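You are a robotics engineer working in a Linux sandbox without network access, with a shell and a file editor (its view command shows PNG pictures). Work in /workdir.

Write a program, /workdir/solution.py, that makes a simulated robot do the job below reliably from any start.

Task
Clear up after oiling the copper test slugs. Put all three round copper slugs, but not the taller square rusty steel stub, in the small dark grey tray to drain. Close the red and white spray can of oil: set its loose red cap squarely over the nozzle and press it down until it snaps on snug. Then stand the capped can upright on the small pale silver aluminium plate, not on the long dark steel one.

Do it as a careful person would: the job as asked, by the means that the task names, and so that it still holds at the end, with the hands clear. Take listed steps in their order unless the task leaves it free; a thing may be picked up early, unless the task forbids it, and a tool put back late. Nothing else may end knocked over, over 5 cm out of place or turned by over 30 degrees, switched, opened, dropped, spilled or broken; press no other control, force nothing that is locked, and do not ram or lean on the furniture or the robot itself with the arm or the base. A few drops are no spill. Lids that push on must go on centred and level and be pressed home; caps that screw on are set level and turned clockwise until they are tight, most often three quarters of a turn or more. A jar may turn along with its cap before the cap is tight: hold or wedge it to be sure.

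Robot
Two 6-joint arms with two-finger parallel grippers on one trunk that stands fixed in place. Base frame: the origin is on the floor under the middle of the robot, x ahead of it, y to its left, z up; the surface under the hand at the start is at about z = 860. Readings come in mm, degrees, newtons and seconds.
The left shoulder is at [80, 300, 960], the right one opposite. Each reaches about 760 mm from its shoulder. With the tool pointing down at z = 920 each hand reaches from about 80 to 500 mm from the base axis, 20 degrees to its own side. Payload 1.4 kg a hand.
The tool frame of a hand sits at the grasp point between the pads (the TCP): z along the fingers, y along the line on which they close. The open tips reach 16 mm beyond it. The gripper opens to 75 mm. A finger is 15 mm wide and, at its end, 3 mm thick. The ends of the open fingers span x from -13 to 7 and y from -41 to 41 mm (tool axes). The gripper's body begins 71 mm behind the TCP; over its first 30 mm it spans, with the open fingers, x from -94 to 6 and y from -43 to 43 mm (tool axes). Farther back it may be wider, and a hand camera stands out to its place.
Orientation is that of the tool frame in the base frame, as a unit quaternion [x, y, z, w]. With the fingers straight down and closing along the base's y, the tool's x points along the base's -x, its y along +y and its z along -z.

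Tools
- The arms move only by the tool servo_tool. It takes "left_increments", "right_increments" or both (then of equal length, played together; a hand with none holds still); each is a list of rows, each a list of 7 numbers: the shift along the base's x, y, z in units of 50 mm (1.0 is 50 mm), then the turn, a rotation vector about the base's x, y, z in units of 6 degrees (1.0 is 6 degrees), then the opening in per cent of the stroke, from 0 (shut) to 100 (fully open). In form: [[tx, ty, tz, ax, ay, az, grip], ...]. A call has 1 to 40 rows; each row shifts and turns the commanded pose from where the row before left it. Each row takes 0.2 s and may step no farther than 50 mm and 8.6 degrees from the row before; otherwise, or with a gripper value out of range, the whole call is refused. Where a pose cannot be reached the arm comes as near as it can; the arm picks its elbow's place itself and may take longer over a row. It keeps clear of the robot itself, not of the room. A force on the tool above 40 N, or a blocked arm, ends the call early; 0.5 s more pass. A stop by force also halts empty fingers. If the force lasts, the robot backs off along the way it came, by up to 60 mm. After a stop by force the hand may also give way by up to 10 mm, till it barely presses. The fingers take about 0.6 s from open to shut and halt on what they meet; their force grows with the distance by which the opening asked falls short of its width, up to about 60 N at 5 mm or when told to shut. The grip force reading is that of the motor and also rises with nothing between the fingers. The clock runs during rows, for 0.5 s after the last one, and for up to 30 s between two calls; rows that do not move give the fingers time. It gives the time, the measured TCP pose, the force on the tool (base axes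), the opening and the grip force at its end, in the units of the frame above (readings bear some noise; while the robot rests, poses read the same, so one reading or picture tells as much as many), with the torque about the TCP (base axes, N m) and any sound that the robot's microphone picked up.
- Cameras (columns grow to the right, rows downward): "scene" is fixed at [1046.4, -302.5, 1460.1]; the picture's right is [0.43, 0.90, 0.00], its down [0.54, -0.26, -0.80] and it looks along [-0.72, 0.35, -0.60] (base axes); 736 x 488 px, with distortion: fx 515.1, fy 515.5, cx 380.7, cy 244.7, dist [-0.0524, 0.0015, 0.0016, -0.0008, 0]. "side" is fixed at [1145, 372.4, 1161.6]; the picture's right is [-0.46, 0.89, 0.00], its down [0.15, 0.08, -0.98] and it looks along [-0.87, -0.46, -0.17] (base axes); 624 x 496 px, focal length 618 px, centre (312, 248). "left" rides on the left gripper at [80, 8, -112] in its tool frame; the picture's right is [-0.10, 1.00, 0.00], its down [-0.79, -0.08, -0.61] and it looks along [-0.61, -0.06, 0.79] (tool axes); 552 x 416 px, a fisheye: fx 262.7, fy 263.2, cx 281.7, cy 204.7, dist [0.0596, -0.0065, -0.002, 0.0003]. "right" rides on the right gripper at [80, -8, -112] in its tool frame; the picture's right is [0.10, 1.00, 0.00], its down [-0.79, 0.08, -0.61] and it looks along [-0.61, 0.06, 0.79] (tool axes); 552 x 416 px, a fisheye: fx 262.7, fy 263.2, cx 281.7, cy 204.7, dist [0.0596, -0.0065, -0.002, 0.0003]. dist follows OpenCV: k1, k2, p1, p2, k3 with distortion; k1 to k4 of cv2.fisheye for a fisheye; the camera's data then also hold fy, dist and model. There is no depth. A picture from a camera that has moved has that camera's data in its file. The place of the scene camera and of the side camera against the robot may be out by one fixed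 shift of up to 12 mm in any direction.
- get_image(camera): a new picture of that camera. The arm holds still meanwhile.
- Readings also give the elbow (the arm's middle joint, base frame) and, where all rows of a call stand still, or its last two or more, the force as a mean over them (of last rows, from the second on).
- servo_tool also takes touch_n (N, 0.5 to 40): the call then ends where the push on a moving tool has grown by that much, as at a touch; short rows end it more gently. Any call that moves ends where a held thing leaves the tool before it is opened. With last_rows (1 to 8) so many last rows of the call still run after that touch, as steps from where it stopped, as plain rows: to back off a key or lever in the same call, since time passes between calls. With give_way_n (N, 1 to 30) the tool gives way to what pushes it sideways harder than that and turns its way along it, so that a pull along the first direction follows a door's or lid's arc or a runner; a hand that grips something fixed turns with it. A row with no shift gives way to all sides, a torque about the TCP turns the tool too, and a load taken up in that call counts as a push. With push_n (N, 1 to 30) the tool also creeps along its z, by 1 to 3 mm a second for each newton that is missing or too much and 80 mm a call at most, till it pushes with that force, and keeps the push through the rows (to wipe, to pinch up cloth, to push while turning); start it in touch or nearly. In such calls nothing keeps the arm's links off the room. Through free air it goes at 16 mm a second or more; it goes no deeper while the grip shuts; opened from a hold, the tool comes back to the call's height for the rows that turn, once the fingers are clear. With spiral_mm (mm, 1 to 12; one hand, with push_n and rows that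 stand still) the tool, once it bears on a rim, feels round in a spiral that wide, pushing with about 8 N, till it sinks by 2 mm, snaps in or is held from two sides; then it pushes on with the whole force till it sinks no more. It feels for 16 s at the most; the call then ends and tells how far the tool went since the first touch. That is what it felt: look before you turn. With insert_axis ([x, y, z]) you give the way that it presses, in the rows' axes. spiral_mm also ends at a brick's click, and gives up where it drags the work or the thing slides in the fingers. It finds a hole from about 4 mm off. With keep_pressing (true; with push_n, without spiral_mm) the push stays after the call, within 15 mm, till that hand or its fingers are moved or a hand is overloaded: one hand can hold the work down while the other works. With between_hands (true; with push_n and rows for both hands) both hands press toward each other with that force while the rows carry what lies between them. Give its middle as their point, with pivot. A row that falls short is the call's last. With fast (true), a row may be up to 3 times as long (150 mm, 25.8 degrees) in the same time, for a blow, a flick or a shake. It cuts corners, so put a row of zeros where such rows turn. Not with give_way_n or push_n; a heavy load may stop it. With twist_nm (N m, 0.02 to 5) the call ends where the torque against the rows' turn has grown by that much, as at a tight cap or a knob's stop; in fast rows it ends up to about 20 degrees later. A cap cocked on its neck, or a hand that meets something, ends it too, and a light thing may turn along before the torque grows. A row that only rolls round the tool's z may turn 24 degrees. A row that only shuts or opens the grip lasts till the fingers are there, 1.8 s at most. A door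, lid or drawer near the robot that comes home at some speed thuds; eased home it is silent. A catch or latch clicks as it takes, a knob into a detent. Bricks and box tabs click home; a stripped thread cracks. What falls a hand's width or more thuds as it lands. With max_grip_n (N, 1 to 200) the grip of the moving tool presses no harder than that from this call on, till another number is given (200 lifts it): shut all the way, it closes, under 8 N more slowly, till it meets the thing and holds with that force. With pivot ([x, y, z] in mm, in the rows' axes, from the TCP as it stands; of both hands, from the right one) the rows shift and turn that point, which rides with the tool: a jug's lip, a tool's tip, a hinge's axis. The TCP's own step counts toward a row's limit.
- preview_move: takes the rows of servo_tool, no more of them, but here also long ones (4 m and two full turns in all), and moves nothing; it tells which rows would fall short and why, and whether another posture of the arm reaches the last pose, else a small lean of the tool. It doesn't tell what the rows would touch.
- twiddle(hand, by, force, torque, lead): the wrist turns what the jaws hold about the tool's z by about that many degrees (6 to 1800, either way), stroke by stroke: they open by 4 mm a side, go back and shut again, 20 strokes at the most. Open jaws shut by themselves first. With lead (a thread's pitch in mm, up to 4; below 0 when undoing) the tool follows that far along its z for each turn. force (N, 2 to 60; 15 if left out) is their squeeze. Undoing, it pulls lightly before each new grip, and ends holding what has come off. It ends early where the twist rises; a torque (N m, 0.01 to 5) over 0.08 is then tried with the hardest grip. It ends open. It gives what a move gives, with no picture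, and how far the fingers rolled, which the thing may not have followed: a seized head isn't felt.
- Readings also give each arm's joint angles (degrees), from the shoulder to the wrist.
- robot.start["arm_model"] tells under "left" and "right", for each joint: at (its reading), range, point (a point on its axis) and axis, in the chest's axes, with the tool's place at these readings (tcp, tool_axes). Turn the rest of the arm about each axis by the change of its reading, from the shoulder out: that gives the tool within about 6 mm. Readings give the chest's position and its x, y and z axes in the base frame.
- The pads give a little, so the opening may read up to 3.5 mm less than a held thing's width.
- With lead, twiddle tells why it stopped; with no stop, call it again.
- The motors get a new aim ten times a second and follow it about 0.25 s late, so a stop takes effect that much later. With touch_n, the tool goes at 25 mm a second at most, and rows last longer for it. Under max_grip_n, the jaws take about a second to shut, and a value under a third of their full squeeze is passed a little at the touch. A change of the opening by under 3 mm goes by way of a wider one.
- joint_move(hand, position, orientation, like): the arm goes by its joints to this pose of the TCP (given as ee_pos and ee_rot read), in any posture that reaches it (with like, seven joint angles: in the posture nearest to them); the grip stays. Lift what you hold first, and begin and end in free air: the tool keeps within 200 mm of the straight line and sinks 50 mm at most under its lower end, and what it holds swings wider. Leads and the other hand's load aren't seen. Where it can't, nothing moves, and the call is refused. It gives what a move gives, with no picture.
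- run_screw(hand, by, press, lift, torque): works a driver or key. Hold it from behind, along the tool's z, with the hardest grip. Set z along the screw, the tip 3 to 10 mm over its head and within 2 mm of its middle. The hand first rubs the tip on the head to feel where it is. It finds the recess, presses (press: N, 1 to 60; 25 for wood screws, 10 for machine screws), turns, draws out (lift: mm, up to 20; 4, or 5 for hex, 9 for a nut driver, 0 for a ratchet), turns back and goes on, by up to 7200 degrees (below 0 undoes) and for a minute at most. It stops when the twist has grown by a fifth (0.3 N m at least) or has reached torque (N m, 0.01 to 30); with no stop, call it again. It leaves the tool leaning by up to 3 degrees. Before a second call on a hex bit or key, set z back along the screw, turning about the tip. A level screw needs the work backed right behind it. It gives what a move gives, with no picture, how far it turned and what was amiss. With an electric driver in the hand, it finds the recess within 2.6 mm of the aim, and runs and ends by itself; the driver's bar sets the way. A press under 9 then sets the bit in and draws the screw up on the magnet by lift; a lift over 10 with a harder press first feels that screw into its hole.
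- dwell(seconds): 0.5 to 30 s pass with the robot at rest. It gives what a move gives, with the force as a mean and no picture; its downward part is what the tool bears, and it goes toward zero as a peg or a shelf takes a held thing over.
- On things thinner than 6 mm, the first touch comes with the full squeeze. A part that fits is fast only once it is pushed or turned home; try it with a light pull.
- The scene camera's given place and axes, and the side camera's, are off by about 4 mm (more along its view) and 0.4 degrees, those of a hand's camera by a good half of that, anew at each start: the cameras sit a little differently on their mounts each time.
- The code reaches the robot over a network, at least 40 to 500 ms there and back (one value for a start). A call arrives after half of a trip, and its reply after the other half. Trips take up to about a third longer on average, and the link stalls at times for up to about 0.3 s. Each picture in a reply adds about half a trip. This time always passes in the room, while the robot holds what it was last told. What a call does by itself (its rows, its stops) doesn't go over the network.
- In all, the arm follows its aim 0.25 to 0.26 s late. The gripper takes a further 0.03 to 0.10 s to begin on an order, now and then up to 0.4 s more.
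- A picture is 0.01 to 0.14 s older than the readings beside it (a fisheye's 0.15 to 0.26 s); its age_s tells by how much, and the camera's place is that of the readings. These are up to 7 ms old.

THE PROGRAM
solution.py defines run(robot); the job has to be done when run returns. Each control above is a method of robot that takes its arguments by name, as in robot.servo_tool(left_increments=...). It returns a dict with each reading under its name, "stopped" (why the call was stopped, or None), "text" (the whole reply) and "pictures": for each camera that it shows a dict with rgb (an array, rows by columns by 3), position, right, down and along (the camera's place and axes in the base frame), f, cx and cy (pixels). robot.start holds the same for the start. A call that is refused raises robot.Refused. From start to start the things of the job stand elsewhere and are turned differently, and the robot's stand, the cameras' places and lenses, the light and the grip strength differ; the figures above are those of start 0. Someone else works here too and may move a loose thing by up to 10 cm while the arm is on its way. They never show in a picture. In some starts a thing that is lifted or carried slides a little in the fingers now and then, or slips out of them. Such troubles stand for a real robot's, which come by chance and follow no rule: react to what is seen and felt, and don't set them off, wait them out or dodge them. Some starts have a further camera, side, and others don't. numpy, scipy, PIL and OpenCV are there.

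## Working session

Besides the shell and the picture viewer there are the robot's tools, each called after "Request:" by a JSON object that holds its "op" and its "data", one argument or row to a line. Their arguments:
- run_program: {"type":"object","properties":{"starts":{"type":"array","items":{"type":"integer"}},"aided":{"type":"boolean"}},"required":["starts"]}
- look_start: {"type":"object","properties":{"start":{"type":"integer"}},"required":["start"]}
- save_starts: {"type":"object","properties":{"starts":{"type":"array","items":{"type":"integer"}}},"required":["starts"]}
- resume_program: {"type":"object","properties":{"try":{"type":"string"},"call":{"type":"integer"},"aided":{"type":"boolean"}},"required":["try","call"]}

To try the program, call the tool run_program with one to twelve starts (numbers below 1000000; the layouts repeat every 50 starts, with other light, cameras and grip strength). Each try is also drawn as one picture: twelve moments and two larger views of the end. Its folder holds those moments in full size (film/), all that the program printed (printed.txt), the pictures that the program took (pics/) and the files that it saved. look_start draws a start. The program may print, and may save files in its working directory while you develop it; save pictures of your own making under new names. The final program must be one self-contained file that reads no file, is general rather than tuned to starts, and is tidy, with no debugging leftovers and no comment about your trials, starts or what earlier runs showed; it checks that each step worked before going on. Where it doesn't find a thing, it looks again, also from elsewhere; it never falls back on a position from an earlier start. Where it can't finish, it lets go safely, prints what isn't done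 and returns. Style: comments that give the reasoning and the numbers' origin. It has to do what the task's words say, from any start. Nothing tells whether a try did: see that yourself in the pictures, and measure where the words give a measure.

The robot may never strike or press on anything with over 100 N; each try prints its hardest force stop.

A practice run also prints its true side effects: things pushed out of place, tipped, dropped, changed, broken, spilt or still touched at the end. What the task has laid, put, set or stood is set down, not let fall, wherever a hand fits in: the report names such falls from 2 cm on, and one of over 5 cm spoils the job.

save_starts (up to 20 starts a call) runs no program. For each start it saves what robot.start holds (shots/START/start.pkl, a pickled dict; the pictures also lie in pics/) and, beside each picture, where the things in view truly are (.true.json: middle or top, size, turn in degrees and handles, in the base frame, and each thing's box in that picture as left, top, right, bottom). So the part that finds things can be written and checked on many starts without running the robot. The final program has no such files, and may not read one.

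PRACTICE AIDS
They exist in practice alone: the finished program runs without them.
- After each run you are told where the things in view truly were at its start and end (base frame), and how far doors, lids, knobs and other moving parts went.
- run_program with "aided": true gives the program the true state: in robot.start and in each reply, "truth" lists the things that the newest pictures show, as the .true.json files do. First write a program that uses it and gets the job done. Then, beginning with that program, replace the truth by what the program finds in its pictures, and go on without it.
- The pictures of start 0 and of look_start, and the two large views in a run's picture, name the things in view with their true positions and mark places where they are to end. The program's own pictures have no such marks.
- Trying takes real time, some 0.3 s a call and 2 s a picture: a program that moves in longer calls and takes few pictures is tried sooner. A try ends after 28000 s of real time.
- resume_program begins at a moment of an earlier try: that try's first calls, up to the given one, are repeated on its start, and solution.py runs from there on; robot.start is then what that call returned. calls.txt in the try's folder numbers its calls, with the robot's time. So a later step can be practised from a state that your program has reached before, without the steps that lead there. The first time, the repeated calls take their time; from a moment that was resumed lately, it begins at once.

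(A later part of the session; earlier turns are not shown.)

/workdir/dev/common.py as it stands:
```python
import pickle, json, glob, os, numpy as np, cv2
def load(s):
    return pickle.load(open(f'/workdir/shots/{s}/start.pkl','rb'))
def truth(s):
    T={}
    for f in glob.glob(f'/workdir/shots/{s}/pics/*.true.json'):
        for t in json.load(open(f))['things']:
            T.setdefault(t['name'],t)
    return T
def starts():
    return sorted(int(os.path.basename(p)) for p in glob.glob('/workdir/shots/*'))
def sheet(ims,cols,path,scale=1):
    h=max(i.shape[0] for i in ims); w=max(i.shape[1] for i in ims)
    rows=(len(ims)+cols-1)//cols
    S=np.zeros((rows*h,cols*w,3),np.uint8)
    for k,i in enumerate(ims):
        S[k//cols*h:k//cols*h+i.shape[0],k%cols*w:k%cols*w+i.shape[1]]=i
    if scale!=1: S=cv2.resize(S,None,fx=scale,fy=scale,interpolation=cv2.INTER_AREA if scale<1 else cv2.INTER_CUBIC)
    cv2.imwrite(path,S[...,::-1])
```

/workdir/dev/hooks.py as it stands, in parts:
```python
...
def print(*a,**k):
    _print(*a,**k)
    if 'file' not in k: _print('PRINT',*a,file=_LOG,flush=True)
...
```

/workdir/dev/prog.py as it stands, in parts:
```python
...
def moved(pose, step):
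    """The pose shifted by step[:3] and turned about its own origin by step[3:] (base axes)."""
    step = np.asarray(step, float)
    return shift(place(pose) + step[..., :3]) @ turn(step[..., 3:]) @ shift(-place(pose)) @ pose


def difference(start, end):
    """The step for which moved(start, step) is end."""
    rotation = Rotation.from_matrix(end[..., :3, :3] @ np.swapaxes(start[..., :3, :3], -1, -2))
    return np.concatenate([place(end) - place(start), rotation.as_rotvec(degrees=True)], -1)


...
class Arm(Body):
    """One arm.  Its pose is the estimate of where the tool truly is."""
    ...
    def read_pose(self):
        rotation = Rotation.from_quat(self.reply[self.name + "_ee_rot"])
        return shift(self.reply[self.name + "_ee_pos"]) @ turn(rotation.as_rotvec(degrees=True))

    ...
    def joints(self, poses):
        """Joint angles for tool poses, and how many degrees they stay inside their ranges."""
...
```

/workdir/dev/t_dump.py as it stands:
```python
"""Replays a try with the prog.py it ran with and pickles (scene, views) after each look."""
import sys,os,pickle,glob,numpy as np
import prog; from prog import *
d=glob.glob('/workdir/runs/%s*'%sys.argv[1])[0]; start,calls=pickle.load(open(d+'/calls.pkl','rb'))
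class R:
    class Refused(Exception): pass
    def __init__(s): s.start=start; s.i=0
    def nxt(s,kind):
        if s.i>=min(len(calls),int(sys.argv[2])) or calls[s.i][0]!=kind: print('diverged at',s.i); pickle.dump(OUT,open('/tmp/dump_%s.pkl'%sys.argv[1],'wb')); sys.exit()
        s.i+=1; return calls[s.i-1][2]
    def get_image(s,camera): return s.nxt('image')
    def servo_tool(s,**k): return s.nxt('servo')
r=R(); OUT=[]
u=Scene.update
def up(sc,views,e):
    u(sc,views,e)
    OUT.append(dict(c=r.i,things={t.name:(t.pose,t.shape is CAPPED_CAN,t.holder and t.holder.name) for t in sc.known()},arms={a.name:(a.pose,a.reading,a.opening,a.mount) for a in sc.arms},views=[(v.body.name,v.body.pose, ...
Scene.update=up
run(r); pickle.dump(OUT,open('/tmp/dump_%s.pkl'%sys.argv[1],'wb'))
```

```bash
cd /workdir/dev; export OMP_NUM_THREADS=1 OPENBLAS_NUM_THREADS=1; cp prog.py prog_012.py; (for r in 012_start30 012_start4; do timeout 550 python t_dump.py $r 9999 > /tmp/d_$r.txt 2>&1; done) & (for r in 012_start39 012_start16; do timeout 550 python t_dump.py $r 9999 > /tmp/d_$r.txt 2>&1; done) & sleep 2; cat s.py; cat c.py; cat v.py; cat bench.py; cat t_low.py; cat ../runs/012_start39/log.txt | cut -c1-260
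```

```text
"""Short digest of the logs of a batch."""
import sys,glob,re
for d in sorted(glob.glob('/workdir/runs/%s*'%sys.argv[1])):
    L=open(d+'/log.txt').read().split('\n'); out=[]; k=0; low={}; G=[]; last=''
    for l in L:
        m=re.match(r'  L(\d+)',l)
        if m:
            k=int(m[1])
            for n,f,v,e,j in re.findall(r'(\w+)([?*]*):([\d.]+)(\[[^\]]*\])?(>>\d+)?',l):
                big=e and max(abs(int(x)) for x in e[1:-1].split(','))>7
                if k>1 and ('?' in f or (j and int(j[2:])>8) or big): out.append('L%d %s%s:%s%s%s'%(k,n,f,v,e,j))
        elif l.startswith('      at'): last=l
        elif l.startswith('next_move'):
            m=re.match(r'next_move (\w\w\w).* (left|right) score (\S+) lean (\S+) head \S+ (relay)? ?(\{?)',l); out.append('L%d<%s%s %s%s s%s>'%(k,m[1],'~'*bool(m[6]),m[2][0],m[4],m[3]) if m else l)
        elif l.startswith('set_opening') and ' 0 ->' in l and last: G.append(re.search(r'lag \[(.*?)\]',last)[1].split()[2])
        elif l.startswith('PRINT'): out.append('L%d '%k+l[6:].upper()[:90])
        elif l.startswith('  !!'): out.append(l.strip()[:130])
        elif l.startswith(('Traceback','  File')) or 'Error' in l: out.append(l)
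    print(d.split('/')[-1],'; '.join(out)[:int(sys.argv[2]) if len(sys.argv)>2 else 900],'| grasp dz',' '.join(G))
"""c.py RUN a b : the servo calls a..b"""
import sys,pickle,glob,numpy as np
np.set_printoptions(precision=1,suppress=True,linewidth=200)
st,C=pickle.load(open(glob.glob('/workdir/runs/%s*'%sys.argv[1])[0]+'/calls.pkl','rb'))
for i in range(int(sys.argv[2])-1,int(sys.argv[3])):
    k,a,g=C[i]
    if k=='servo':
        n=list(a)[0].split('_')[0]; r=np.array(a[n+'_increments'])
        print(i+1,n[0],len(r),'d',r[:,:3].sum(0)*50,'g%.0f'%r[-1,6],'at',g[n+'_ee_pos'],'F',g[n+'_force'],'op',g[n+'_opening'],g[n+'_finger_force'],g.get('heard') or '',(g['stopped'] or '')[:60])
    elif a!='scene' and len(sys.argv)>4: print('    ',[(t['name'],t['centre'],t.get('tilt')) for t in g.get('truth',[]) if sys.argv[4] in t['name']])
import sys,glob,cv2,numpy as np
from common import sheet
# v.py RUN L1 L2 ... [h|s]  : h = hand part only, s = scene part only
a=sys.argv[1:]; mode=a.pop() if a[-1] in 'hs' else ''
d=glob.glob('/workdir/runs/%s*'%a[0])[0]; ims=[]
for k in a[1:]:
    im=cv2.imread(d+'/L%03d.jpg'%int(k))[...,::-1]
    im=im[:416,-552:] if mode=='h' else im[:,:736] if mode=='s' else im
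    im=np.ascontiguousarray(im); cv2.putText(im,k,(5,25),0,.8,(255,255,0),2); ims.append(im)
sheet(ims,{'h':3,'s':2,'':1}[mode],'/workdir/view/a.png')
import pickle,glob,numpy as np
from prog import *
np.set_printoptions(precision=2,suppress=True,linewidth=200)
def looks(run):
    d=glob.glob('/workdir/runs/%s*'%run)[0]; start,calls=pickle.load(open(d+'/calls.pkl','rb'))
    class R: pass
    R.start=start; sc=Scene(R); allthings=list(sc.things)
    for k,o in enumerate(pickle.load(open('/tmp/dump_%s.pkl'%run,'rb'))):
        for a in sc.arms:
            a.pose,a.reading,op,a.mount=o['arms'][a.name]; a.reply={a.name+'_opening':op}; a.held=None
        sc.things=[t for t in allthings if t.name in o['things']]
        for t in sc.things:
            p,c,h=o['things'][t.name]; t.holder=next((a for a in sc.arms if a.name==h),None); t.pose=p
            if t is sc.can: t.shape=CAPPED_CAN if c else CAN
        pics={c[1]:c[2]['pictures'][c[1]] for c in calls[:o['c']] if c[0]=='image'}; views=[]
        for n,p,m in o['views']:
            b=sc.cameras.get(n) or next(a for a in sc.arms if a.name==n); b.pose=p
            views.append(View(pics[n],b,m)); sc.shade(views[-1])
        yield k+1,sc,views
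def parts(v,t,blur):
    depth=v.depth_without(t); s=[]
    for o in v.outlines(t,40):
        px=v.project(o.points); sh=v.visible(o.points,px,depth)
        s.append('%s e%.2f(%.1f)'%(o.look,(v.edge_strength(o,px,blur)*sh).sum()/(sh.sum()+1e-6),sh.mean()))
        for look,m in o.marks:
            if len(m):
                px=v.project(m); seen=v.visible(m,px,depth); s.append('%s c%.2f'%(look,((sample(v.colours[look],px)*seen).sum()+.8)/(seen.sum()+1)))
    return ' '.join(s)
from bench import *
import sys,collections
S=collections.defaultdict(list)
for run in ['011_start%d'%i for i in (1,3,5,6,7,8)]:
    last={}
    for k,sc,views in looks(run):
        for t in sc.things:
            m,sh=sc.check(t,views)
            if sh>=0.5:
                S[t.name].append(m)
                if m<float(sys.argv[1]) and k-last.get(t,-9)>6:
                    last[t]=k; print(run,k,t.name,'%.2f'%m,' | '.join(parts(v,t,1+(v.body in sc.arms)) for v in views[:2]))
for n,v in S.items(): print(n,len(v),np.percentile(v,[0,2,10,50]))
  L1 c8 t10 can:0.71 cap:0.85 tal:0.82 fir:0.81 sec:0.66 tra:0.57 stu:0.66[1,3,0] pla:0.56 48.7s
  L2 c8 t10 can:0.71 cap:0.85[0,3,0] tal:0.82 fir:0.81 sec:0.66 tra:0.56 stu:0.65[1,3,0] pla:0.56 0.9s
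next_move second small slug right score 33 lean 38 head 17 relay  3.5s
set_opening right 43 -> 43.0 force 0 0.0s
  L3 c14 t48 can:0.72 cap:0.82 tal:0.71 fir:0.80 sec:0.70>>67 tra:0.59 stu:0.64[1,2,0] pla:0.65 0.5s
      at [ 443.4 -183.2  922.2] lag [-0.5 -0.4  0.5  0.   0.3  0.2] err [-6.3 -7.2  6.3 -1.  -3.8  0.9] 
PRINT Planning anew: the second small slug has been moved.
next_move second small slug right score 28 lean 45 head 55 relay  3.4s
set_opening right 43 -> 43.0 force 0 0.0s
  L4 c20 t59 can:0.67 cap:0.79 tal:0.69 fir:0.79 sec:0.70 tra:0.60 stu:0.58[1,3,0] pla:0.67 0.5s
      at [ 448.  -124.8  929.4] lag [-0.2 -0.2  4.8  0.  -0.3 -0.5] err [-4.6 -8.3  6.1 -0.3 -4.6  0.8] 
  L5 c24 t62 can:0.68 cap:0.77 tal:0.69 fir:0.79 sec:0.70 tra:0.60 stu:0.60[1,3,0] pla:0.66 0.5s
      at [ 450.7 -124.8  924.2] lag [ 0.4 -0.1  0.5 -0.3 -0.1 -0.3] err [-5.5 -6.9  5.7 -0.5 -4.6  1. ] 
  L6 c28 t66 can:0.69 cap:0.76 tal:0.69 fir:0.77 sec:0.59 tra:0.53 stu:0.56[1,3,0] pla:0.59 0.5s
      at [ 461.1 -116.4  883.4] lag [-0.2 -0.6  0.  -0.3  0.1  0.3] err [-4.  -8.7  5.  -0.7 -4.4  0.8] 
set_opening right 0 -> 27.8 force 59 0.0s
  L7 c33 t72 can:0.68 cap:0.76[0,3,0] tal:0.74 fir:0.77 sec*:0.49 tra:0.63 stu:0.55[1,3,0] pla:0.64 0.4s
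      at [ 457.4 -116.9  907.7] lag [-2.9 -1.2 -0.4 -0.2  1.  -0. ] err [-4.9 -8.6  4.8 -0.5 -4.5  0.9] held [4.3 0.5 5.3] tilt 0.7
  !! c34 None stopped in row 7 (right hand): the held thing left the tool; the commanded pose is now the measured one push 1.9 opening 0.0
PRINT Setback: stopped in row 7 (right hand): the held thing left the tool; the commanded pose is now the measured one.
set_opening right 0 -> 0.0 force 45 0.0s
PRINT The second small slug has slipped out of the right hand.
  L8 c41 t82 can:0.72[-1,-3,0] cap:0.85 tal:0.78 fir:0.80 sec:0.67>>111 tra:0.57 stu:0.61[1,3,0] pla:0.58 2.2s
  L9 c41 t82 can:0.72[-1,-3,0] cap:0.85 tal:0.78 fir:0.80 sec:0.67 tra:0.57 stu:0.61[1,3,0] pla:0.58 0.7s
next_move tall slug right score 24 lean 52 head 78 relay  3.1s
set_opening right 48 -> 47.9 force 0 0.0s
  L10 c47 t96 can:0.69[-1,-3,0] cap:0.82 tal:0.70 fir:0.73 sec:0.72 tra:0.62 stu:0.61[1,3,0] pla:0.59 0.4s
      at [432.8 -56.5 957.1] lag [-0.5 -0.8  5.3 -0.2 -0.1 -0.1] err [-2.9 -5.6  5.8 -0.6 -4.6  0.4] 
  L11 c52 t101 can:0.69[-1,-2,0] cap:0.80 tal:0.68 fir:0.74 sec:0.71 tra:0.61 stu:0.59[1,3,0] pla:0.59 0.4s
      at [436.7 -66.1 954.4] lag [ 0.8  0.1  3.5 -0.5 -0.2 -0.1] err [-4.1 -3.8  5.5 -0.5 -4.7  0.7] 
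  L12 c57 t105 can:0.69 cap:0.80[0,3,0] tal:0.69 fir:0.74 sec:0.70 tra:0.61 stu:0.60[1,3,0] pla:0.60 0.4s
      at [438.  -68.4 954.5] lag [ 0.9 -0.3  3.7 -0.2 -0.2  0.2] err [-4.1 -3.7  5.3 -0.6 -4.9  0.7] 
  L13 c61 t109 can:0.68[0,-3,0] cap:0.76 tal:0.64 fir:0.73 sec:0.61 tra:0.54 stu:0.57[1,3,0] pla:0.59 0.4s
      at [440.8 -57.  914.2] lag [-0.6 -0.8  9.9  0.4 -0.9  0.5] err [-3.  -6.5  3.5 -0.4 -5.2  0.5] 
  L14 c67 t114 can:0.68[0,-3,0] cap:0.75 tal:0.66 fir:0.73[0,-2,-1] sec:0.60 tra:0.55 stu:0.56[1,3,0] pla:0.58 0.4s
      at [440.  -52.5 913. ] lag [-0.2  1.1  7.4  0.4 -0.7  0.4] err [-3.  -6.5  3.2 -0.3 -5.2  0.5] 
set_opening right 0 -> 32.9 force 59 0.0s
  L15 c72 t120 can:0.68 cap:0.77[0,3,0] tal*:0.67 fir:0.73 sec:0.70 tra:0.59 stu:0.59[1,3,0] pla:0.58 0.4s
      at [439.7 -50.2 933.4] lag [-0.5  2.2  2.8  0.   0.9  0.4] err [-2.9 -5.3  3.3 -0.7 -4.7  0.5] held [20.6  0.5 12.6] tilt 1.2
  L16 c75 t126 can:0.62[-1,-2,0] cap:0.75 tal*:0.62[5,4,15]>>18 fir:0.73[-1,-2,-1] sec:0.69 tra:0.59 stu:0.60[1,3,0] pla:0.49 1.3s
      at [ 624.2  -93.  1002.7] lag [-5.2  2.1 14.8  0.  -0.6  0.9] err [-4.8  1.8 21.1 -5.2 -2.1  1.3] held [21.3  0.3 12.3] tilt 2.2
set_opening right 43 -> 43.0 force 0 0.0s
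  L17 c85 t141 can:0.48[-1,-3,0] cap:0.76 tal:0.56 fir:0.28[-1,-2,-1] sec:0.69 tra:0.59 stu:0.69[0,3,0] pla:0.45 1.4s
      at [629.3 -97.6 962.6] lag [-0.7 -1.1  2.6 -0.6  0.7  0.4] err [ 0.2  3.3 18.9 -4.5 -2.2  2. ] 
next_move second small slug right score 24 lean 20 head 28 relay  1.3s
set_opening right 43 -> 43.0 force 0 0.0s
  L18 c93 t153 can:0.66[-1,-3,0] cap:0.75 tal:0.78 fir:0.78 sec:0.72 tra:0.61 stu:0.70[1,3,0] pla:0.64 0.4s
      at [ 418.5 -113.6  914.4] lag [-1.  -1.1  1.8 -0.2  0.4  0.5] err [-5.2 -3.9  4.1 -0.1 -3.8  1.3] 
  L19 c98 t158 can:0.68[-1,-3,0] cap:0.82 tal:0.61 fir:0.78 sec:0.74 tra:0.65 stu:0.71[1,3,0] pla:0.60 0.4s
      at [432.8 -99.  937.2] lag [-0.2  0.5 13.2  0.6 -0.2 -0.1] err [-4.7 -3.   4.3  0.  -3.6  1.4] 
  L20 c102 t161 can:0.67[-1,-2,0] cap:0.70[-1,2,0] tal:0.65 fir:0.77 sec:0.69 tra:0.64 stu:0.70[0,3,0] pla:0.66 0.4s
      at [445.4 -92.2 892.1] lag [-0.4  0.2  8.7  0.6 -0.3  0.2] err [-5.  -2.2  3.7 -0.1 -3.6  1.5] 
set_opening right 0 -> 28.0 force 59 0.0s
PRINT Setback: the second small slug is no longer in the hand.
  !! c106 None stopped in row 1 (right hand): the held thing left the tool; the commanded pose is now the measured one push 1.9 opening 0.1
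PRINT Setback: stopped in row 1 (right hand): the held thing left the tool; the commanded pose is now the measured one.
set_opening right 0 -> 0.1 force 30 0.0s
PRINT The second small slug has slipped out of the right hand.
  L21 c113 t174 can:0.72[-1,-2,0] cap:0.85[-1,3,0] tal:0.82 fir:0.80 sec:0.74 tra:0.63 stu:0.61[1,3,0] pla:0.58 0.9s
  L22 c113 t174 can:0.72[-1,-2,0] cap:0.85[-1,3,0] tal:0.82 fir:0.80 sec:0.74 tra:0.63 stu:0.61[1,3,0] pla:0.58 0.7s
next_move second small slug right score 22 lean 30 head 28 relay  1.2s
set_opening right 43 -> 42.5 force 0 0.0s
  L23 c119 t185 can:0.67[-1,-2,0] cap:0.83[-1,3,0] tal:0.64 fir:0.78 sec:0.71 tra:0.65 stu:0.69[1,3,0] pla:0.66 0.4s
      at [433.5 -93.4 920.6] lag [-0.2  0.6  0.7 -0.1 -0.   0.4] err [-4.2 -3.   5.4 -0.3 -3.8  1. ] 
  L24 c125 t190 can:0.69[-1,-2,0] cap:0.83[-1,3,0] tal:0.62 fir:0.78 sec:0.72 tra:0.65 stu:0.70[0,3,0] pla:0.64 0.4s
      at [429.6 -99.2 924.9] lag [ 0.6 -0.1  1.2  0.1  0.3 -0. ] err [-5.3 -1.1  5.2 -0.2 -3.7  1.4] 
  L25 c128 t192 can:0.66[-1,-2,0] cap:0.76[-1,3,0] tal:0.68 fir:0.77 sec:0.66 tra:0.65 stu:0.70[0,3,0] pla:0.67 0.4s
      at [442.9 -93.4 891. ] lag [-0.8  0.3  6.8  0.6 -0.5  0.3] err [-5.  -1.   5.3 -0.3 -3.8  1.3] 
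set_opening right 0 -> 28.1 force 59 0.0s
  L26 c133 t198 can:0.67[-1,-2,0] cap:0.83[-1,3,0] tal:0.65 fir:0.78 sec*:0.63[-2,0,2] tra:0.65 stu:0.67[0,3,0] pla:0.66 0.4s
      at [440.1 -95.3 908.4] lag [-3.2 -1.5 -0.2 -0.2  1.   0.2] err [-5.3 -1.   4.9 -0.4 -3.7  1.3] held [ 7.5  0.3 12.5] tilt 1.6
  L27 c136 t201 can:0.68[-1,-2,0] cap:0.78[-1,3,0] tal:0.80 fir:0.77 sec*:0.67 tra:0.65 stu:0.63[0,3,0] pla:0.68 0.5s
      at [549.8 -77.  964.3] lag [ 2.2  4.7 18.8  0.5 -1.1  0.7] err [-7.3  1.6  2.5 -0.9 -2.9  1. ] held [ 7.7  0.3 12.3] tilt 2.0
set_opening right 38 -> 38.1 force 0 0.0s
  L28 c146 t215 can:0.68[-1,-2,0] cap:0.77[-1,2,0] tal:0.79 fir:0.76 sec:0.63[-4,0,1] tra:0.62 stu:0.64[1,3,0] pla:0.68 0.4s
      at [548.7 -88.4 932.1] lag [-0.7 -3.8 -3.5 -0.1  1.1  0.4] err [-4.6 -0.2  3.9 -0.8 -3.3  0.7] 
next_move first small slug left score 10 lean 50 head -47 relay  3.2s
set_opening left 43 -> 42.9 force 0 0.0s
  L29 c151 t229 can:0.67[-1,-3,0] cap:0.79[0,3,0] tal:0.77 fir:0.71[-2,-1,-1] sec:0.52[-4,0,1] tra:0.68 stu:0.70[1,3,0] pla:0.52 0.4s
      at [ 522.5 -167.1  903.3] lag [-2.4  4.3 -5.9  0.7  0.9  0.3] err [ 10.3  12.7 -29.    6.9   4.4   2.7] 
  L30 c156 t233 can:0.71[-1,-2,0] cap:0.79[0,3,0] tal:0.79 fir:0.75 sec:0.54[-4,0,1] tra:0.71 stu:0.70[1,3,0] pla:0.57 0.4s
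      at [ 516.6 -191.7  927.3] lag [ 0.6  0.5  9.   0.2 -0.3  0.2] err [ 10.1  15.6 -35.7   7.3   4.6   1.9] 
  L31 c159 t236 can:0.62[-1,-2,0] cap:0.78[0,3,0] tal:0.80 fir:0.79 sec:0.59[-4,1,1] tra:0.69 stu:0.70[1,3,0] pla:0.64 0.4s
      at [ 515.8 -195.8  940.2] lag [ 1.  -0.4 15.  -0.6 -0.6  0. ] err [  8.2  17.5 -34.7   6.9   4.3   1.7] 
  !! c162 None stopped in row 2 (left hand): the force on the tool passed its limit at 40 N (the readings are from after the stop); the commanded pose is now the measured one push 0.0 opening 42.9
PRINT Setback: stopped in row 2 (left hand): the force on the tool passed its limit at 40 N (the readings are from after the stop); the commanded pose is now the measured one.
  L32 c167 t244 can:0.72[-2,-2,0] cap:0.85[0,3,0] tal:0.81 fir:0.81 sec:0.64[-3,1,1] tra:0.62 stu:0.62[1,3,0] pla:0.60 0.9s
  L33 c167 t244 can:0.72[-2,-2,0] cap:0.85[0,3,0] tal:0.82 fir:0.81 sec:0.66[-3,1,1] tra:0.62 stu:0.62[1,3,0] pla:0.60 0.8s
next_move first small slug left score 8 lean 55 head -47 relay  3.5s
set_opening left 43 -> 42.9 force 0 0.0s
  L34 c171 t257 can:0.71[-2,-2,0] cap:0.78[0,3,0] tal:0.76 fir:0.74 sec:0.60[-3,0,1] tra:0.65 stu:0.70[1,3,0] pla:0.59 0.4s
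      at [ 525.7 -172.8  910.6] lag [ 1.1  0.1 10.7 -1.  -1.   0.2] err [ 13.1  11.4 -34.5   6.7   4.1   2.1] 
  L35 c176 t262 can:0.64[-2,-2,0] cap:0.79[0,3,0] tal:0.80 fir:0.79 sec:0.63[-3,1,1] tra:0.69 stu:0.69[1,3,0] pla:0.64 0.4s
      at [ 518.9 -195.3  943.4] lag [ 0.5 -0.4 20.4 -0.4 -1.2  0.4] err [ 13.9  12.5 -36.2   6.7   4.5   1.2] 
  L36 c179 t263 can:0.63[-2,-2,0] cap:0.78[0,3,0] tal:0.80 fir:0.79 sec:0.60[-3,1,1] tra:0.67 stu:0.69[1,3,0] pla:0.64 0.4s
      at [ 518.5 -198.9  943.9] lag [ 0.5 -0.9 19.6 -0.6 -0.8  0.1] err [ 13.7  12.7 -35.9   6.6   4.4   1.1] 
  L37 c184 t268 can:0.63[-2,-2,0] cap:0.78[0,3,0] tal:0.72 fir:0.51 sec:0.52[-3,1,1] tra:0.61 stu:0.71[1,3,0] pla:0.60 0.4s
      at [ 527.  -209.3  883.6] lag [-0.3 -0.2  1.8  0.2 -0.2  0. ] err [ 11.9  13.3 -38.    6.8   4.2   1.2] 
set_opening left 0 -> 28.1 force 59 0.0s
  L38 c189 t274 can:0.59[-2,-2,0] cap:0.79 tal:0.79 fir*:0.50 sec:0.54[-3,0,1] tra:0.68 stu:0.70[1,2,0] pla:0.61 0.7s
      at [ 526.9 -208.6  919.1] lag [ 0.7  0.1 13.3 -0.4 -0.8  0.2] err [ 11.1  13.3 -39.1   6.7   4.5   1. ] held [ 6.1 -0.5  4.4] tilt 2.3
  L39 c192 t278 can:0.65[-2,-2,0] cap:0.76 tal:0.80 fir*:0.56>>13 sec:0.66[-2,1,1] tra:0.65 stu:0.70 pla:0.56 0.5s
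      at [ 589.7 -100.6  948.1] lag [-1.1 -1.8  3.2  0.9  0.1 -0.7] err [  8.3   6.9 -34.2   5.9   4.7   0.7] held [ 6.3 -0.3  3.4] tilt 3.5
set_opening left 38 -> 37.9 force 0 0.0s
  L40 c203 t292 can:0.65[-2,-2,0] cap:0.76[0,3,0] tal:0.71 fir:0.51 sec:0.46[-2,2,1] tra:0.73 stu:0.68[1,3,0] pla:0.55 0.4s
      at [586.3 -80.5 930.5] lag [-0.3  2.8 -0.1  0.8  0.4 -0.2] err [ 10.5   9.4 -31.2   5.8   4.8   1. ] 
next_move cap right score 19 lean 45 head 44 relay  0.8s
set_opening right 75 -> 74.9 force 0 0.0s
  L41 c208 t304 can:0.63[-2,-2,0] cap:0.83[0,3,0] tal:0.62 fir:0.53 sec:0.53[-2,2,1] tra:0.59 stu:0.60[1,3,0] pla:0.57 0.4s
      at [482.2 102.  945.7] lag [ 2.4 -3.4  2.5 -0.1  0.  -0.2] err [-2.6  0.6  5.8  0.1 -3.3  0.9] 
  L42 c214 t310 can:0.64[-2,-2,0] cap:0.83[0,3,0] tal:0.61 fir:0.54 sec:0.54[-2,2,1] tra:0.60 stu:0.60[1,3,0] pla:0.56 0.4s
      at [481.3 104.  938. ] lag [-0.5 -0.3 -0.7 -0.2  0.6 -0.2] err [-2.5  0.8  5.4  0.1 -3.3  1. ] 
  L43 c217 t313 can:0.64[-2,-2,0] cap:0.77 tal:0.61 fir:0.53 sec:0.47[-2,1,1] tra:0.65 stu:0.65[1,3,0] pla:0.56 0.4s
      at [490.5 114.7 892.1] lag [-0.7  0.5  5.3  0.1  0.3 -0.1] err [-3.8  0.6  5.2 -0.2 -3.4  0.6] 
set_opening right 0 -> 64.5 force 59 0.0s
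  L44 c222 t318 can:0.63[-2,-2,0] cap*:0.74[-1,2,1] tal:0.61 fir:0.52 sec:0.48 tra:0.63 stu:0.64[1,3,0] pla:0.57 0.4s
      at [489.7 114.7 910.5] lag [-1.5  0.3 -0.7 -0.9  1.2 -0.2] err [-3.8  0.8  4.7 -0.3 -3.4  0.6] held [5.7 0.5 6.5] tilt 1.6
  L45 c225 t324 can:0.64[-2,-2,0] cap*:0.64[-2,-1,3]>>9 tal:0.71 fir:0.69 sec:0.61 tra:0.66 stu:0.54[1,3,0] pla:0.66 0.4s
      at [ 469.9 -199.8 1080.3] lag [ 2.9  2.1  4.2 -0.3  0.7 -0.1] err [-6.7 -4.1  9.6 -1.2 -3.4  0.4] held [5.5 0.4 6.8] tilt 0.4
  L46 c228 t327 can:0.64 cap*:0.70[-2,-2,1] tal:0.72 fir:0.69 sec:0.63 tra:0.66 stu:0.61[1,3,0] pla:0.54 0.5s
      at [ 483.6 -285.2 1065.8] lag [ 2.5  2.5 -1.2 -0.1  0.5 -0.4] err [-7.1 -6.8  9.  -1.7 -3.2  0.6] held [5.6 0.4 6.6] tilt 0.1
  L47 c232 t330 can:0.64 cap*:0.72[-2,-2,1] tal:0.71 fir:0.70 sec:0.61 tra:0.67 stu:0.60[1,3,0] pla:0.54 0.5s
      at [ 481.8 -284.4 1064.8] lag [ 0.6  0.5 -2.7 -0.   0.5  0. ] err [-6.8 -8.4  9.  -1.7 -3.3  0.4] held [5.6 0.4 6.6] tilt 0.5
  L48 c236 t333 can:0.63 cap*:0.72[-2,-2,1] tal:0.72 fir:0.69 sec:0.61 tra:0.63 stu:0.64[1,3,0] pla:0.52 0.5s
      at [ 481.9 -282.7 1031.5] lag [ 0.9  0.2 -3.9 -0.   1.1 -0.1] err [-6.8 -8.1  8.8 -1.6 -3.1  0.4] held [5.4 0.4 6.8] tilt 1.0
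  L49 c240 t336 can:0.63 cap*:0.68[-2,-2,1] tal:0.71 fir:0.66 sec:0.61 tra:0.63 stu:0.65[1,3,0] pla:0.53 0.5s
      at [ 481.3 -282.8 1030.8] lag [ 0.4 -0.2 -4.7  0.1  1.1 -0.2] err [-6.8 -7.3  8.6 -1.6 -3.1  0.6] held [5.4 0.5 6.8] tilt 1.0
  !! c245 snap None push -10.0 opening 64.5
set_opening right 75 -> 74.8 force 0 0.0s
  L50 c250 t350 can:0.69 tal:0.72 fir:0.69 sec:0.59 tra:0.66 stu:0.60[1,3,0] pla:0.53 1.3s
      at [ 466.2 -284.2 1071.8] lag [-0.1  1.  -1.3  0.   1.1  0.1] err [-6.2 -8.4  8.1 -1.5 -3.2  0.6] 
next_move can right score 29 lean 70 head 2 relay  0.1s
set_opening right 75 -> 74.8 force 0 0.0s
  L51 c258 t361 can:0.74 tal:0.69 fir:0.65 sec:0.47 tra:0.60 stu:0.54[1,3,0] pla:0.56 0.5s
      at [ 411.9 -284.4  983.3] lag [-0.  -0.3 -2.5  0.1  0.5 -0.4] err [-8.2 -6.9 10.2 -1.7 -3.5  0.1] 
  L52 c263 t366 can:0.48[-2,-2,0] tal:0.67 fir:0.58 sec:0.53 tra:0.62 stu:0.57[1,3,0] pla:0.52 0.5s
      at [ 479.3 -283.1  958.7] lag [-0.1 -0.3 -6.1  0.1  1.2 -0.4] err [-9.2 -7.  10.2 -1.7 -3.5  0. ] 
set_opening right 0 -> 64.7 force 59 0.0s
  L53 c268 t372 can*:0.41[-3,-2,1] tal:0.69 fir:0.61 sec:0.50 tra:0.61 stu:0.62[1,3,0] pla:0.53 1.2s
      at [ 481.7 -283.4  985.8] lag [ 2.9 -0.2 -3.7  0.2  1.7 -0.2] err [-9.7 -7.4 10.  -1.8 -3.1 -0.1] held [10.1  0.3  4.5] tilt 0.6
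  L54 c271 t376 can*:0.44 tal:0.69 fir:0.68 sec:0.73 tra:0.69 stu:0.67[0,3,0] pla:0.36 1.9s
      at [ 650.9 -227.8  985. ] lag [-0.2 -2.1  1.   0.1  0.7 -0.8] err [-6.6 -8.5  9.9 -1.7 -2.9 -0.2] held [10.2  0.3  4.3] tilt 0.8
set_opening right 75 -> 75.1 force 0 0.0s
  L55 c281 t391 can:0.75 tal:0.68 fir:0.63 sec:0.66 tra:0.68 stu:0.66[1,3,0] pla:0.41 1.0s
      at [ 583.9 -233.5  978.2] lag [ 3.9  0.4 -0.  -0.3  1.3 -0.5] err [-6.  -8.3 10.1 -1.4 -2.6 -0.2] 
  L56 c286 t395 can:0.75 tal:0.72 fir:0.56 sec:0.57 tra:0.61 stu:0.64[1,3,0] pla:0.45 2.0s
  L57 c286 t395 can:0.75 tal:0.72 fir:0.57 sec:0.57 tra:0.62 stu:0.64[1,3,0] pla:0.45 2.0s
PRINT All done.
END t395 {'tall copper slug': ([634.0, -89.0, 893.0], 0), 'offcut tray': ([602.0, -73.0, 877.0], 0), 'medium copper slug': ([592.0, -82.0, 881.0], 0), 'short copper slug': ([558.0, -79.0, 879.0], 0), 'lid': ([644.0, -218.0, 1017.0], 0), 'penetrating oil can': 
```

```bash
cd /workdir/dev; python c.py 012_start39 147 190; python v.py 012_start39 29 31
```

```text
147 r 13 d [-239.5 -185.5  185.2] g51 at [316.7, -272.7, 1121.2] F [-0.1, 1.1, -1.4] op 38.1 0.1  
148 l 5 d [0. 0. 0.] g57 at [310.3, 275.5, 1128.1] F [-0.4, 0.0, 1.1] op 42.9 0.1  
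149 l 21 d [ 204.1 -458.7 -189.8] g57 at [512.2, -179.8, 932.3] F [-10.4, 10.6, -3.3] op 42.9 0.1  
152 l 2 d [ -7.8 -23.4  23.9] g57 at [508.0, -203.4, 958.0] F [-9.6, 11.5, -5.1] op 42.9 0.0  
153 l 2 d [-0.3 -0.6 -0. ] g57 at [509.0, -204.8, 962.7] F [-6.9, 8.0, -2.5] op 42.9 0.0  
154 l 2 d [-2.4 -2.3 -0. ] g57 at [506.5, -207.3, 963.0] F [-2.9, 2.4, -1.2] op 42.9 0.1  
157 l 2 d [ 1.  -5.6  5.7] g57 at [507.6, -213.3, 974.9] F [-10.0, 11.2, -2.6] op 42.9 0.0  
160 l 2 d [ 3.3 -2.9 -2.6] g57 at [510.5, -217.4, 978.7] F [-13.6, 15.1, -3.8] op 42.9 0.0  
161 l 2 d [-0.2  1.   0. ] g57 at [500.6, -206.2, 916.7] F [-17.3, 18.7, -9.7] op 42.9 0.0  
162 l 2 d [ 7.7 -6.7  0. ] g57 at [500.4, -206.3, 915.4] F [3.4, -3.1, 0.9] op 42.9 0.0  stopped in row 2 (left hand): the force on the tool passed i
163 l 21 d [-187.1  458.8  245.1] g57 at [318.7, 252.0, 1170.2] F [3.3, 0.3, 4.8] op 42.9 0.1  
168 l 5 d [0. 0. 0.] g57 at [317.8, 252.0, 1167.5] F [3.1, -0.2, 4.8] op 42.9 0.1  
169 l 21 d [ 198.8 -437.4 -226.1] g57 at [512.6, -184.2, 945.1] F [-6.0, 6.0, -0.5] op 42.9 0.1  
172 l 2 d [ -6.6 -22.5  33. ] g57 at [505.8, -204.4, 979.7] F [-4.7, 5.9, -0.9] op 42.9 0.1  
173 l 2 d [-0.2 -0.1 -0. ] g57 at [505.8, -204.5, 979.8] F [-4.5, 6.5, -1.3] op 42.9 0.1  
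174 l 2 d [-0.5 -2.5 -0. ] g57 at [505.0, -207.8, 979.6] F [-6.2, 6.4, -1.9] op 42.9 0.0  
177 l 2 d [-0.4 -3.5  0.9] g57 at [504.8, -211.6, 979.8] F [-10.2, 11.7, -3.5] op 42.9 0.0  
180 l 6 d [ 10.8 -11.2 -48.4] g57 at [515.0, -223.6, 929.0] F [-5.9, 6.4, -0.8] op 42.9 0.0  
181 l 2 d [0.4 1.1 0. ] g57 at [516.5, -224.0, 930.0] F [0.3, -1.7, 0.8] op 42.9 0.1  
182 l 2 d [-0.8  1.4 -0. ] g57 at [515.1, -222.6, 921.6] F [2.5, -3.8, 0.3] op 42.9 0.1  
185 l 5 d [0. 0. 0.] g0 at [515.2, -222.4, 921.5] F [1.3, -2.1, 0.4] op 28.1 58.7  
186 l 2 d [ 4.8 -5.5 22.4] g0 at [516.8, -221.8, 923.5] F [-2.4, 1.8, -0.9] op 28.1 59.5  
187 l 4 d [-0.4  0.5 33. ] g0 at [515.8, -221.9, 958.2] F [-4.6, 5.7, -3.0] op 28.1 58.8  
190 l 9 d [ 68.2 118.7  32. ] g0 at [581.4, -107.5, 982.3] F [-3.7, 3.1, -5.8] op 28.1 59.1  
```

View /workdir/view/a.png

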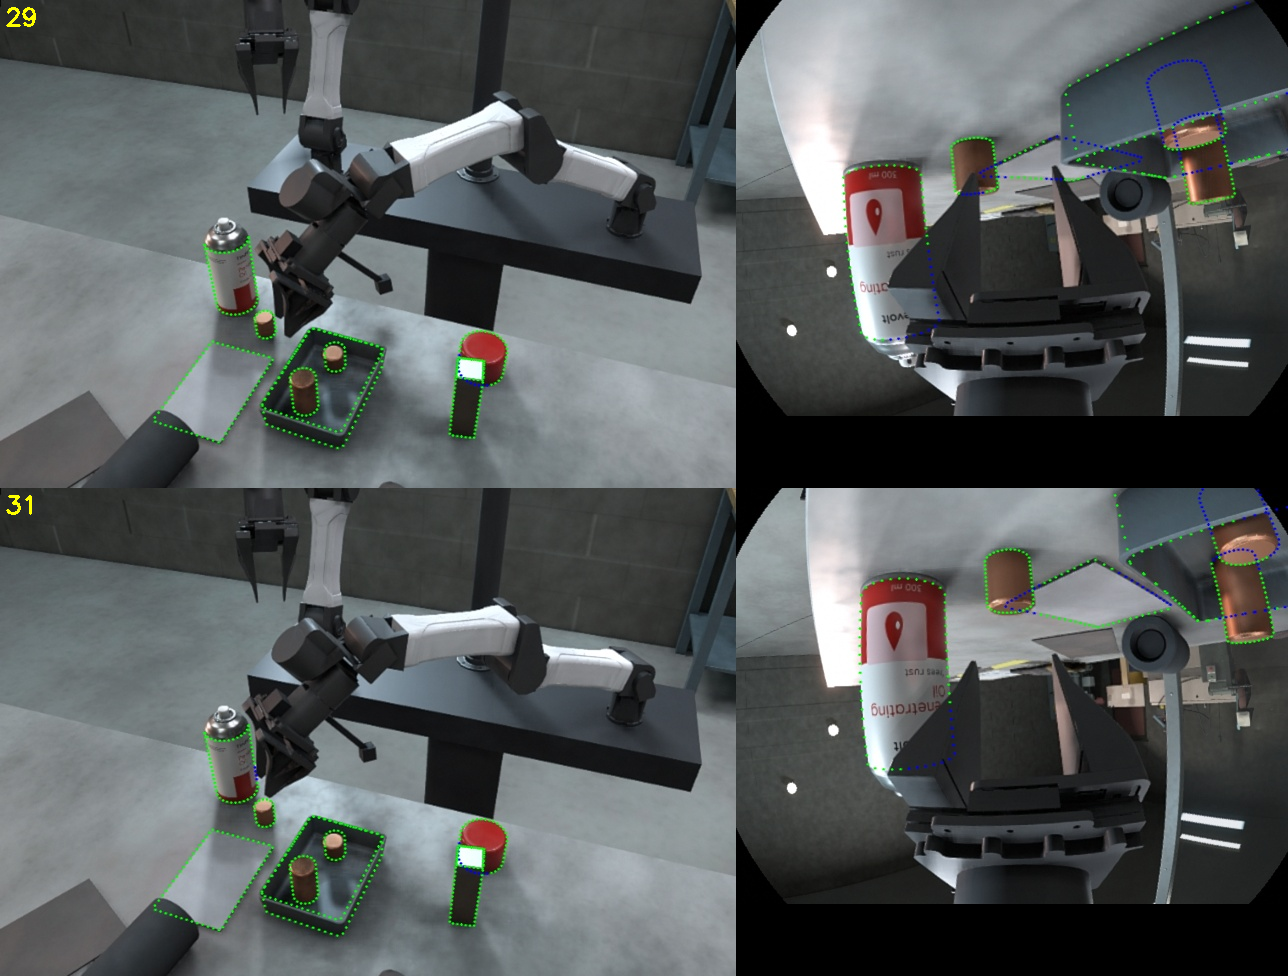

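```bash
cd /workdir/dev; cat > /tmp/j.py <<'E'
import sys,pickle,glob,numpy as np
from prog import *
np.set_printoptions(precision=1,suppress=True,linewidth=200)
st,C=pickle.load(open(glob.glob('/workdir/runs/%s*'%sys.argv[1])[0]+'/calls.pkl','rb'))
class R: start=st
arms={n:Arm(R,n) for n in ('left','right')}
for i in range(0,int(sys.argv[3])):
    k,a,g=C[i]
    if k=='servo':
        n=list(a)[0].split('_')[0]; r=np.array(a[n+'_increments']); A=arms[n]
        for row in r: A.command=moved(A.command,np.r_[row[:3]*50,row[3:6]*6])
        A.reply=g; rd=A.read_pose()
        if g['stopped']: A.command=rd
        if i+1>=int(sys.argv[2]): print(i+1,n[0],g[n+'_joint angles'],'model',A.joints(rd)[0],'cmd',A.joints(A.command)[0],'lag',difference(A.command,rd)[:3],g[n+'_force'])
E
cp /tmp/j.py j.py; python j.py 012_start39 149 190; python - <<'E'
import pickle,glob
st,C=pickle.load(open(glob.glob('/workdir/runs/012_start39*')[0]+'/calls.pkl','rb'))
print(C[160][2]['text'][:900]); print(C[159][2]['text'][:400])
print(st['arm_model']['left'])
E
```

```text
149 l [46.9, 54.8, 0.0, 50.3, 20.0, 90.3, -2.3] model [-46.9  54.7  36.7  33.6  -0.3   2.4] cmd [-47.   55.   35.7  33.3  -0.3   2.6] lag [-1.9  3.9 -5.9] [-10.4, 10.6, -3.3]
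152 l [47.9, 57.9, 0.0, 40.5, 24.0, 88.2, 0.0] model [-47.9  57.7  27.1  37.6   1.7  -0.1] cmd [-48.1  57.9  26.2  37.8   2.1  -0.3] lag [ 1.7  3.7 -4.1] [-9.6, 11.5, -5.1]
153 l [47.9, 57.9, 0.0, 39.9, 24.0, 88.2, 0.0] model [-47.9  57.9  26.1  37.8   1.7  -0.1] cmd [-48.2  58.   26.   37.9   2.1  -0.3] lag [3.  2.8 0.6] [-6.9, 8.0, -2.5]
154 l [48.2, 58.1, 0.0, 39.5, 24.2, 88.3, 0.2] model [-48.2  58.   25.7  38.1   1.7  -0.2] cmd [-48.5  58.1  25.9  37.9   1.8  -0.5] lag [2.9 2.6 0.9] [-2.9, 2.4, -1.2]
157 l [48.6, 60.0, 0.0, 33.8, 26.9, 88.7, 0.7] model [-48.5  59.7  20.8  40.2   1.4  -0.7] cmd [-48.9  60.5  20.3  40.7   1.2  -0.9] lag [3.  2.2 7.1] [-10.0, 11.2, -2.6]
160 l [48.6, 63.3, 0.0, 26.8, 30.3, 88.7, 0.7] model [-48.6  63.2  13.2  44.    1.2  -0.7] cmd [-48.9  64.7  12.3  45.    0.9  -1. ] lag [ 2.6  1.  13.5] [-13.6, 15.1, -3.8]
161 l [48.6, 65.6, 0.0, 30.9, 32.0, 88.7, 0.7] model [-48.6  65.2  18.   45.2   1.3  -0.7] cmd [-48.8  63.9  13.9  44.2   1.   -1. ] lag [ -7.1  11.2 -48.5] [-17.3, 18.7, -9.7]
162 l [48.5, 65.7, 0.0, 30.8, 32.1, 88.5, 0.8] model [-48.5  65.5  17.5  45.6   1.5  -0.8] cmd [-48.5  65.5  17.5  45.6   1.5  -0.8] lag [0. 0. 0.] [3.4, -3.1, 0.9]
163 l [-1.4, -20.2, 0.0, 85.3, 71.0, 65.2, -22.4] model [  1.5 -20.2  71.5  84.8  24.8  22.4] cmd [  1.7 -21.2  73.9  84.9  25.   22.6] lag [ 5.4 -0.5  9.7] [3.3, 0.3, 4.8]
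168 l [-1.4, -20.3, 0.0, 85.8, 71.0, 65.2, -22.4] model [  1.5 -20.3  71.9  84.9  24.9  22.4] cmd [  1.7 -21.2  73.9  84.9  25.   22.6] lag [ 4.5 -0.5  7. ] [3.1, -0.2, 4.8]
169 l [47.0, 50.2, 0.0, 60.4, 8.1, 89.8, -2.2] model [-47.   50.2  46.6  22.    0.2   2.2] cmd [-47.1  51.6  45.5  23.1   0.4   2.3] lag [ 0.6  0.7 10.7] [-6.0, 6.0, -0.5]
172 l [48.3, 50.7, 0.0, 53.5, 11.7, 89.3, 0.5] model [-48.4  50.6  40.1  25.3   0.5  -0.5] cmd [-48.3  52.5  38.5  26.3   1.5  -0.9] lag [ 0.4  3.  12.3] [-4.7, 5.9, -0.9]
173 l [48.3, 50.7, 0.0, 53.5, 11.7, 89.3, 0.5] model [-48.4  50.6  40.   25.3   0.5  -0.5] cmd [-48.3  52.5  38.5  26.3   1.4  -0.9] lag [ 0.7  3.1 12.4] [-4.5, 6.5, -1.3]
174 l [48.6, 51.5, 0.0, 52.1, 12.6, 89.4, 0.6] model [-48.6  51.4  38.5  26.2   0.6  -0.6] cmd [-48.5  53.   37.6  26.7   1.3  -1. ] lag [ 0.4  2.2 12.2] [-6.2, 6.4, -1.9]
177 l [48.9, 52.5, 0.0, 50.3, 13.3, 90.0, 1.0] model [-48.9  52.3  36.9  26.9   0.1  -1. ] cmd [-49.   53.6  36.3  27.1   0.2  -1.2] lag [ 0.5  1.9 11.5] [-10.2, 11.7, -3.5]
180 l [49.0, 59.4, 0.0, 48.4, 8.9, 90.0, 1.0] model [-49.   59.4  34.6  22.8  -0.   -1. ] cmd [-49.   60.3  34.8  22.    0.2  -1.2] lag [-0.   1.1  9.1] [-5.9, 6.4, -0.8]
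181 l [48.9, 59.5, 0.0, 48.2, 8.7, 90.0, 0.9] model [-48.9  59.6  34.2  22.7   0.1  -0.9] cmd [-48.8  60.1  35.2  21.8   0.2  -1.2] lag [ 1.  -0.4 10.1] [0.3, -1.7, 0.8]
182 l [48.9, 59.7, 0.0, 49.3, 8.1, 90.0, 0.9] model [-48.9  59.7  35.5  22.    0.   -0.9] cmd [-48.8  59.5  36.3  21.3   0.3  -1.2] lag [ 0.4 -0.4  1.7] [2.5, -3.8, 0.3]
185 l [48.9, 59.7, 0.0, 49.3, 8.1, 90.0, 1.0] model [-48.9  59.6  35.6  21.8  -0.   -1. ] cmd [-48.8  59.5  36.3  21.3   0.3  -1.2] lag [ 0.5 -0.2  1.6] [1.3, -2.1, 0.4]
186 l [48.8, 59.5, 0.0, 49.5, 7.7, 90.1, 0.9] model [-48.7  59.4  35.8  21.4  -0.   -0.9] cmd [-48.8  58.6  35.7  19.2   0.3  -1.2] lag [ -2.7   5.9 -18.8] [-2.4, 1.8, -0.9]
187 l [48.8, 58.4, 0.0, 44.0, 13.9, 90.0, 1.0] model [-48.8  58.3  30.6  27.4  -0.   -1. ] cmd [-48.8  58.2  29.   26.4   0.3  -1.2] lag [ -3.3   5.3 -17.1] [-4.6, 5.7, -3.0]
190 l [42.3, 52.8, 0.0, 46.7, 21.2, 110.0, 10.5] model [-42.3  52.7  33.1  34.9 -20.1 -10.5] cmd [-42.1  51.4  32.6  33.  -20.4 -11.2] lag [ -5.9   1.  -25.1] [-3.7, 3.1, -5.8]
clock: 238.5
left_ee_pos: [500.6, -206.2, 916.7]
left_ee_rot: [0.37, 0.821, -0.191, 0.391]
left_force: [-17.3, 18.7, -9.7]
left_torque: [0.06, 0.09, -0.01]
left_opening: 42.9
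left_finger_force: 0.0
left_joint angles: [48.6, 65.6, 0.0, 30.9, 32.0, 88.7, 0.7]
left_elbow: [235.9, 104.6, 1070.2]
right_ee_pos: [316.6, -272.9, 1122.0]
right_ee_rot: [-0.238, 0.92, 0.088, 0.298]
right_force: [0.1, 1.4, -1.2]
right_torque: [-0.01, -0.05, -0.05]
right_opening: 38.1
right_finger_force: 0.0
right_joint angles: [-1.8, -15.5, 0.0, 88.0, 75.9, 71.4, -25.4]
right_elbow: [10.4, -299.4, 1213.3]
left joints allow a turn about the tool's z of: [120.0, -110.0]
chest position: [-0.0, 0.2, 960.0]
chest axes: [[1.0, 0.0, 0.0], [0.0, 1.0, 0.0], [0.0, 0.0, 1.0]]
clock: 237.5
left_ee_pos: [510.5, -217.4, 978.7]
left_ee_rot: [0.357, 0.791, -0.216, 0.448]
left_force: [-13.6, 15.1, -3.8]
left_torque: [-0.1, -0.06, -0.01]
left_opening: 42.9
left_finger_force: 0.0
left_joint angles: [48.6, 63.3, 0.0, 26.8, 30.3, 88.7, 0.7]
left_elbow: [228.6, 107.6, 1078.3]
right_ee_pos: [316.6, -272.9, 1122.0]
right_ee_rot: [-0.238, 0.921, 0.087, 0.297]
right_force: [0.0, 0.5,
{'at': [0.19, 26.2, 0.0, 93.45, 59.6, 90.39, -0.33], 'range': [[-148.0, 173.0], [-88.0, 118.0], [0.0, 0.0], [2.0, 175.0], [-88.0, 88.0], [2.0, 178.0], [-118.0, 118.0]], 'point': [[60.0, 300.0, -40.9], [80.0, 299.9, 0.0], [80.0, 299.9, 0.0], [196.5, 299.5, 236.9], [439.2, 298.7, 167.8], [479.6, 298.6, 94.4], [440.6, 299.0, 58.5]], 'axis': [[0.0, 0.0, -1.0], [0.0032, 1.0, 0.0], [0.0, 0.0, 0.0], [0.0032, 1.0, 0.0], [0.0032, 1.0, 0.0], [0.9999, -0.0032, 0.0132], [-0.0132, -0.0067, 0.9999]], 'slides': [False, False, False, False, False, False, False], 'tcp': [398.3, 300.3, -73.0], 'tool_axes': [[-0.9999, 0.0091, -0.0131], [0.009, 0.9999, 0.0068], [0.0132, 0.0067, -0.9999]]}
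```

```bash
cd /workdir/dev; python v.py 012_start39 15 16 17 27 h; cat /tmp/d_*.txt; ls /tmp/dump_*
```

```text
/tmp/dump_011_start1.pkl
/tmp/dump_011_start3.pkl
/tmp/dump_011_start5.pkl
/tmp/dump_011_start6.pkl
/tmp/dump_011_start7.pkl
/tmp/dump_011_start8.pkl
```

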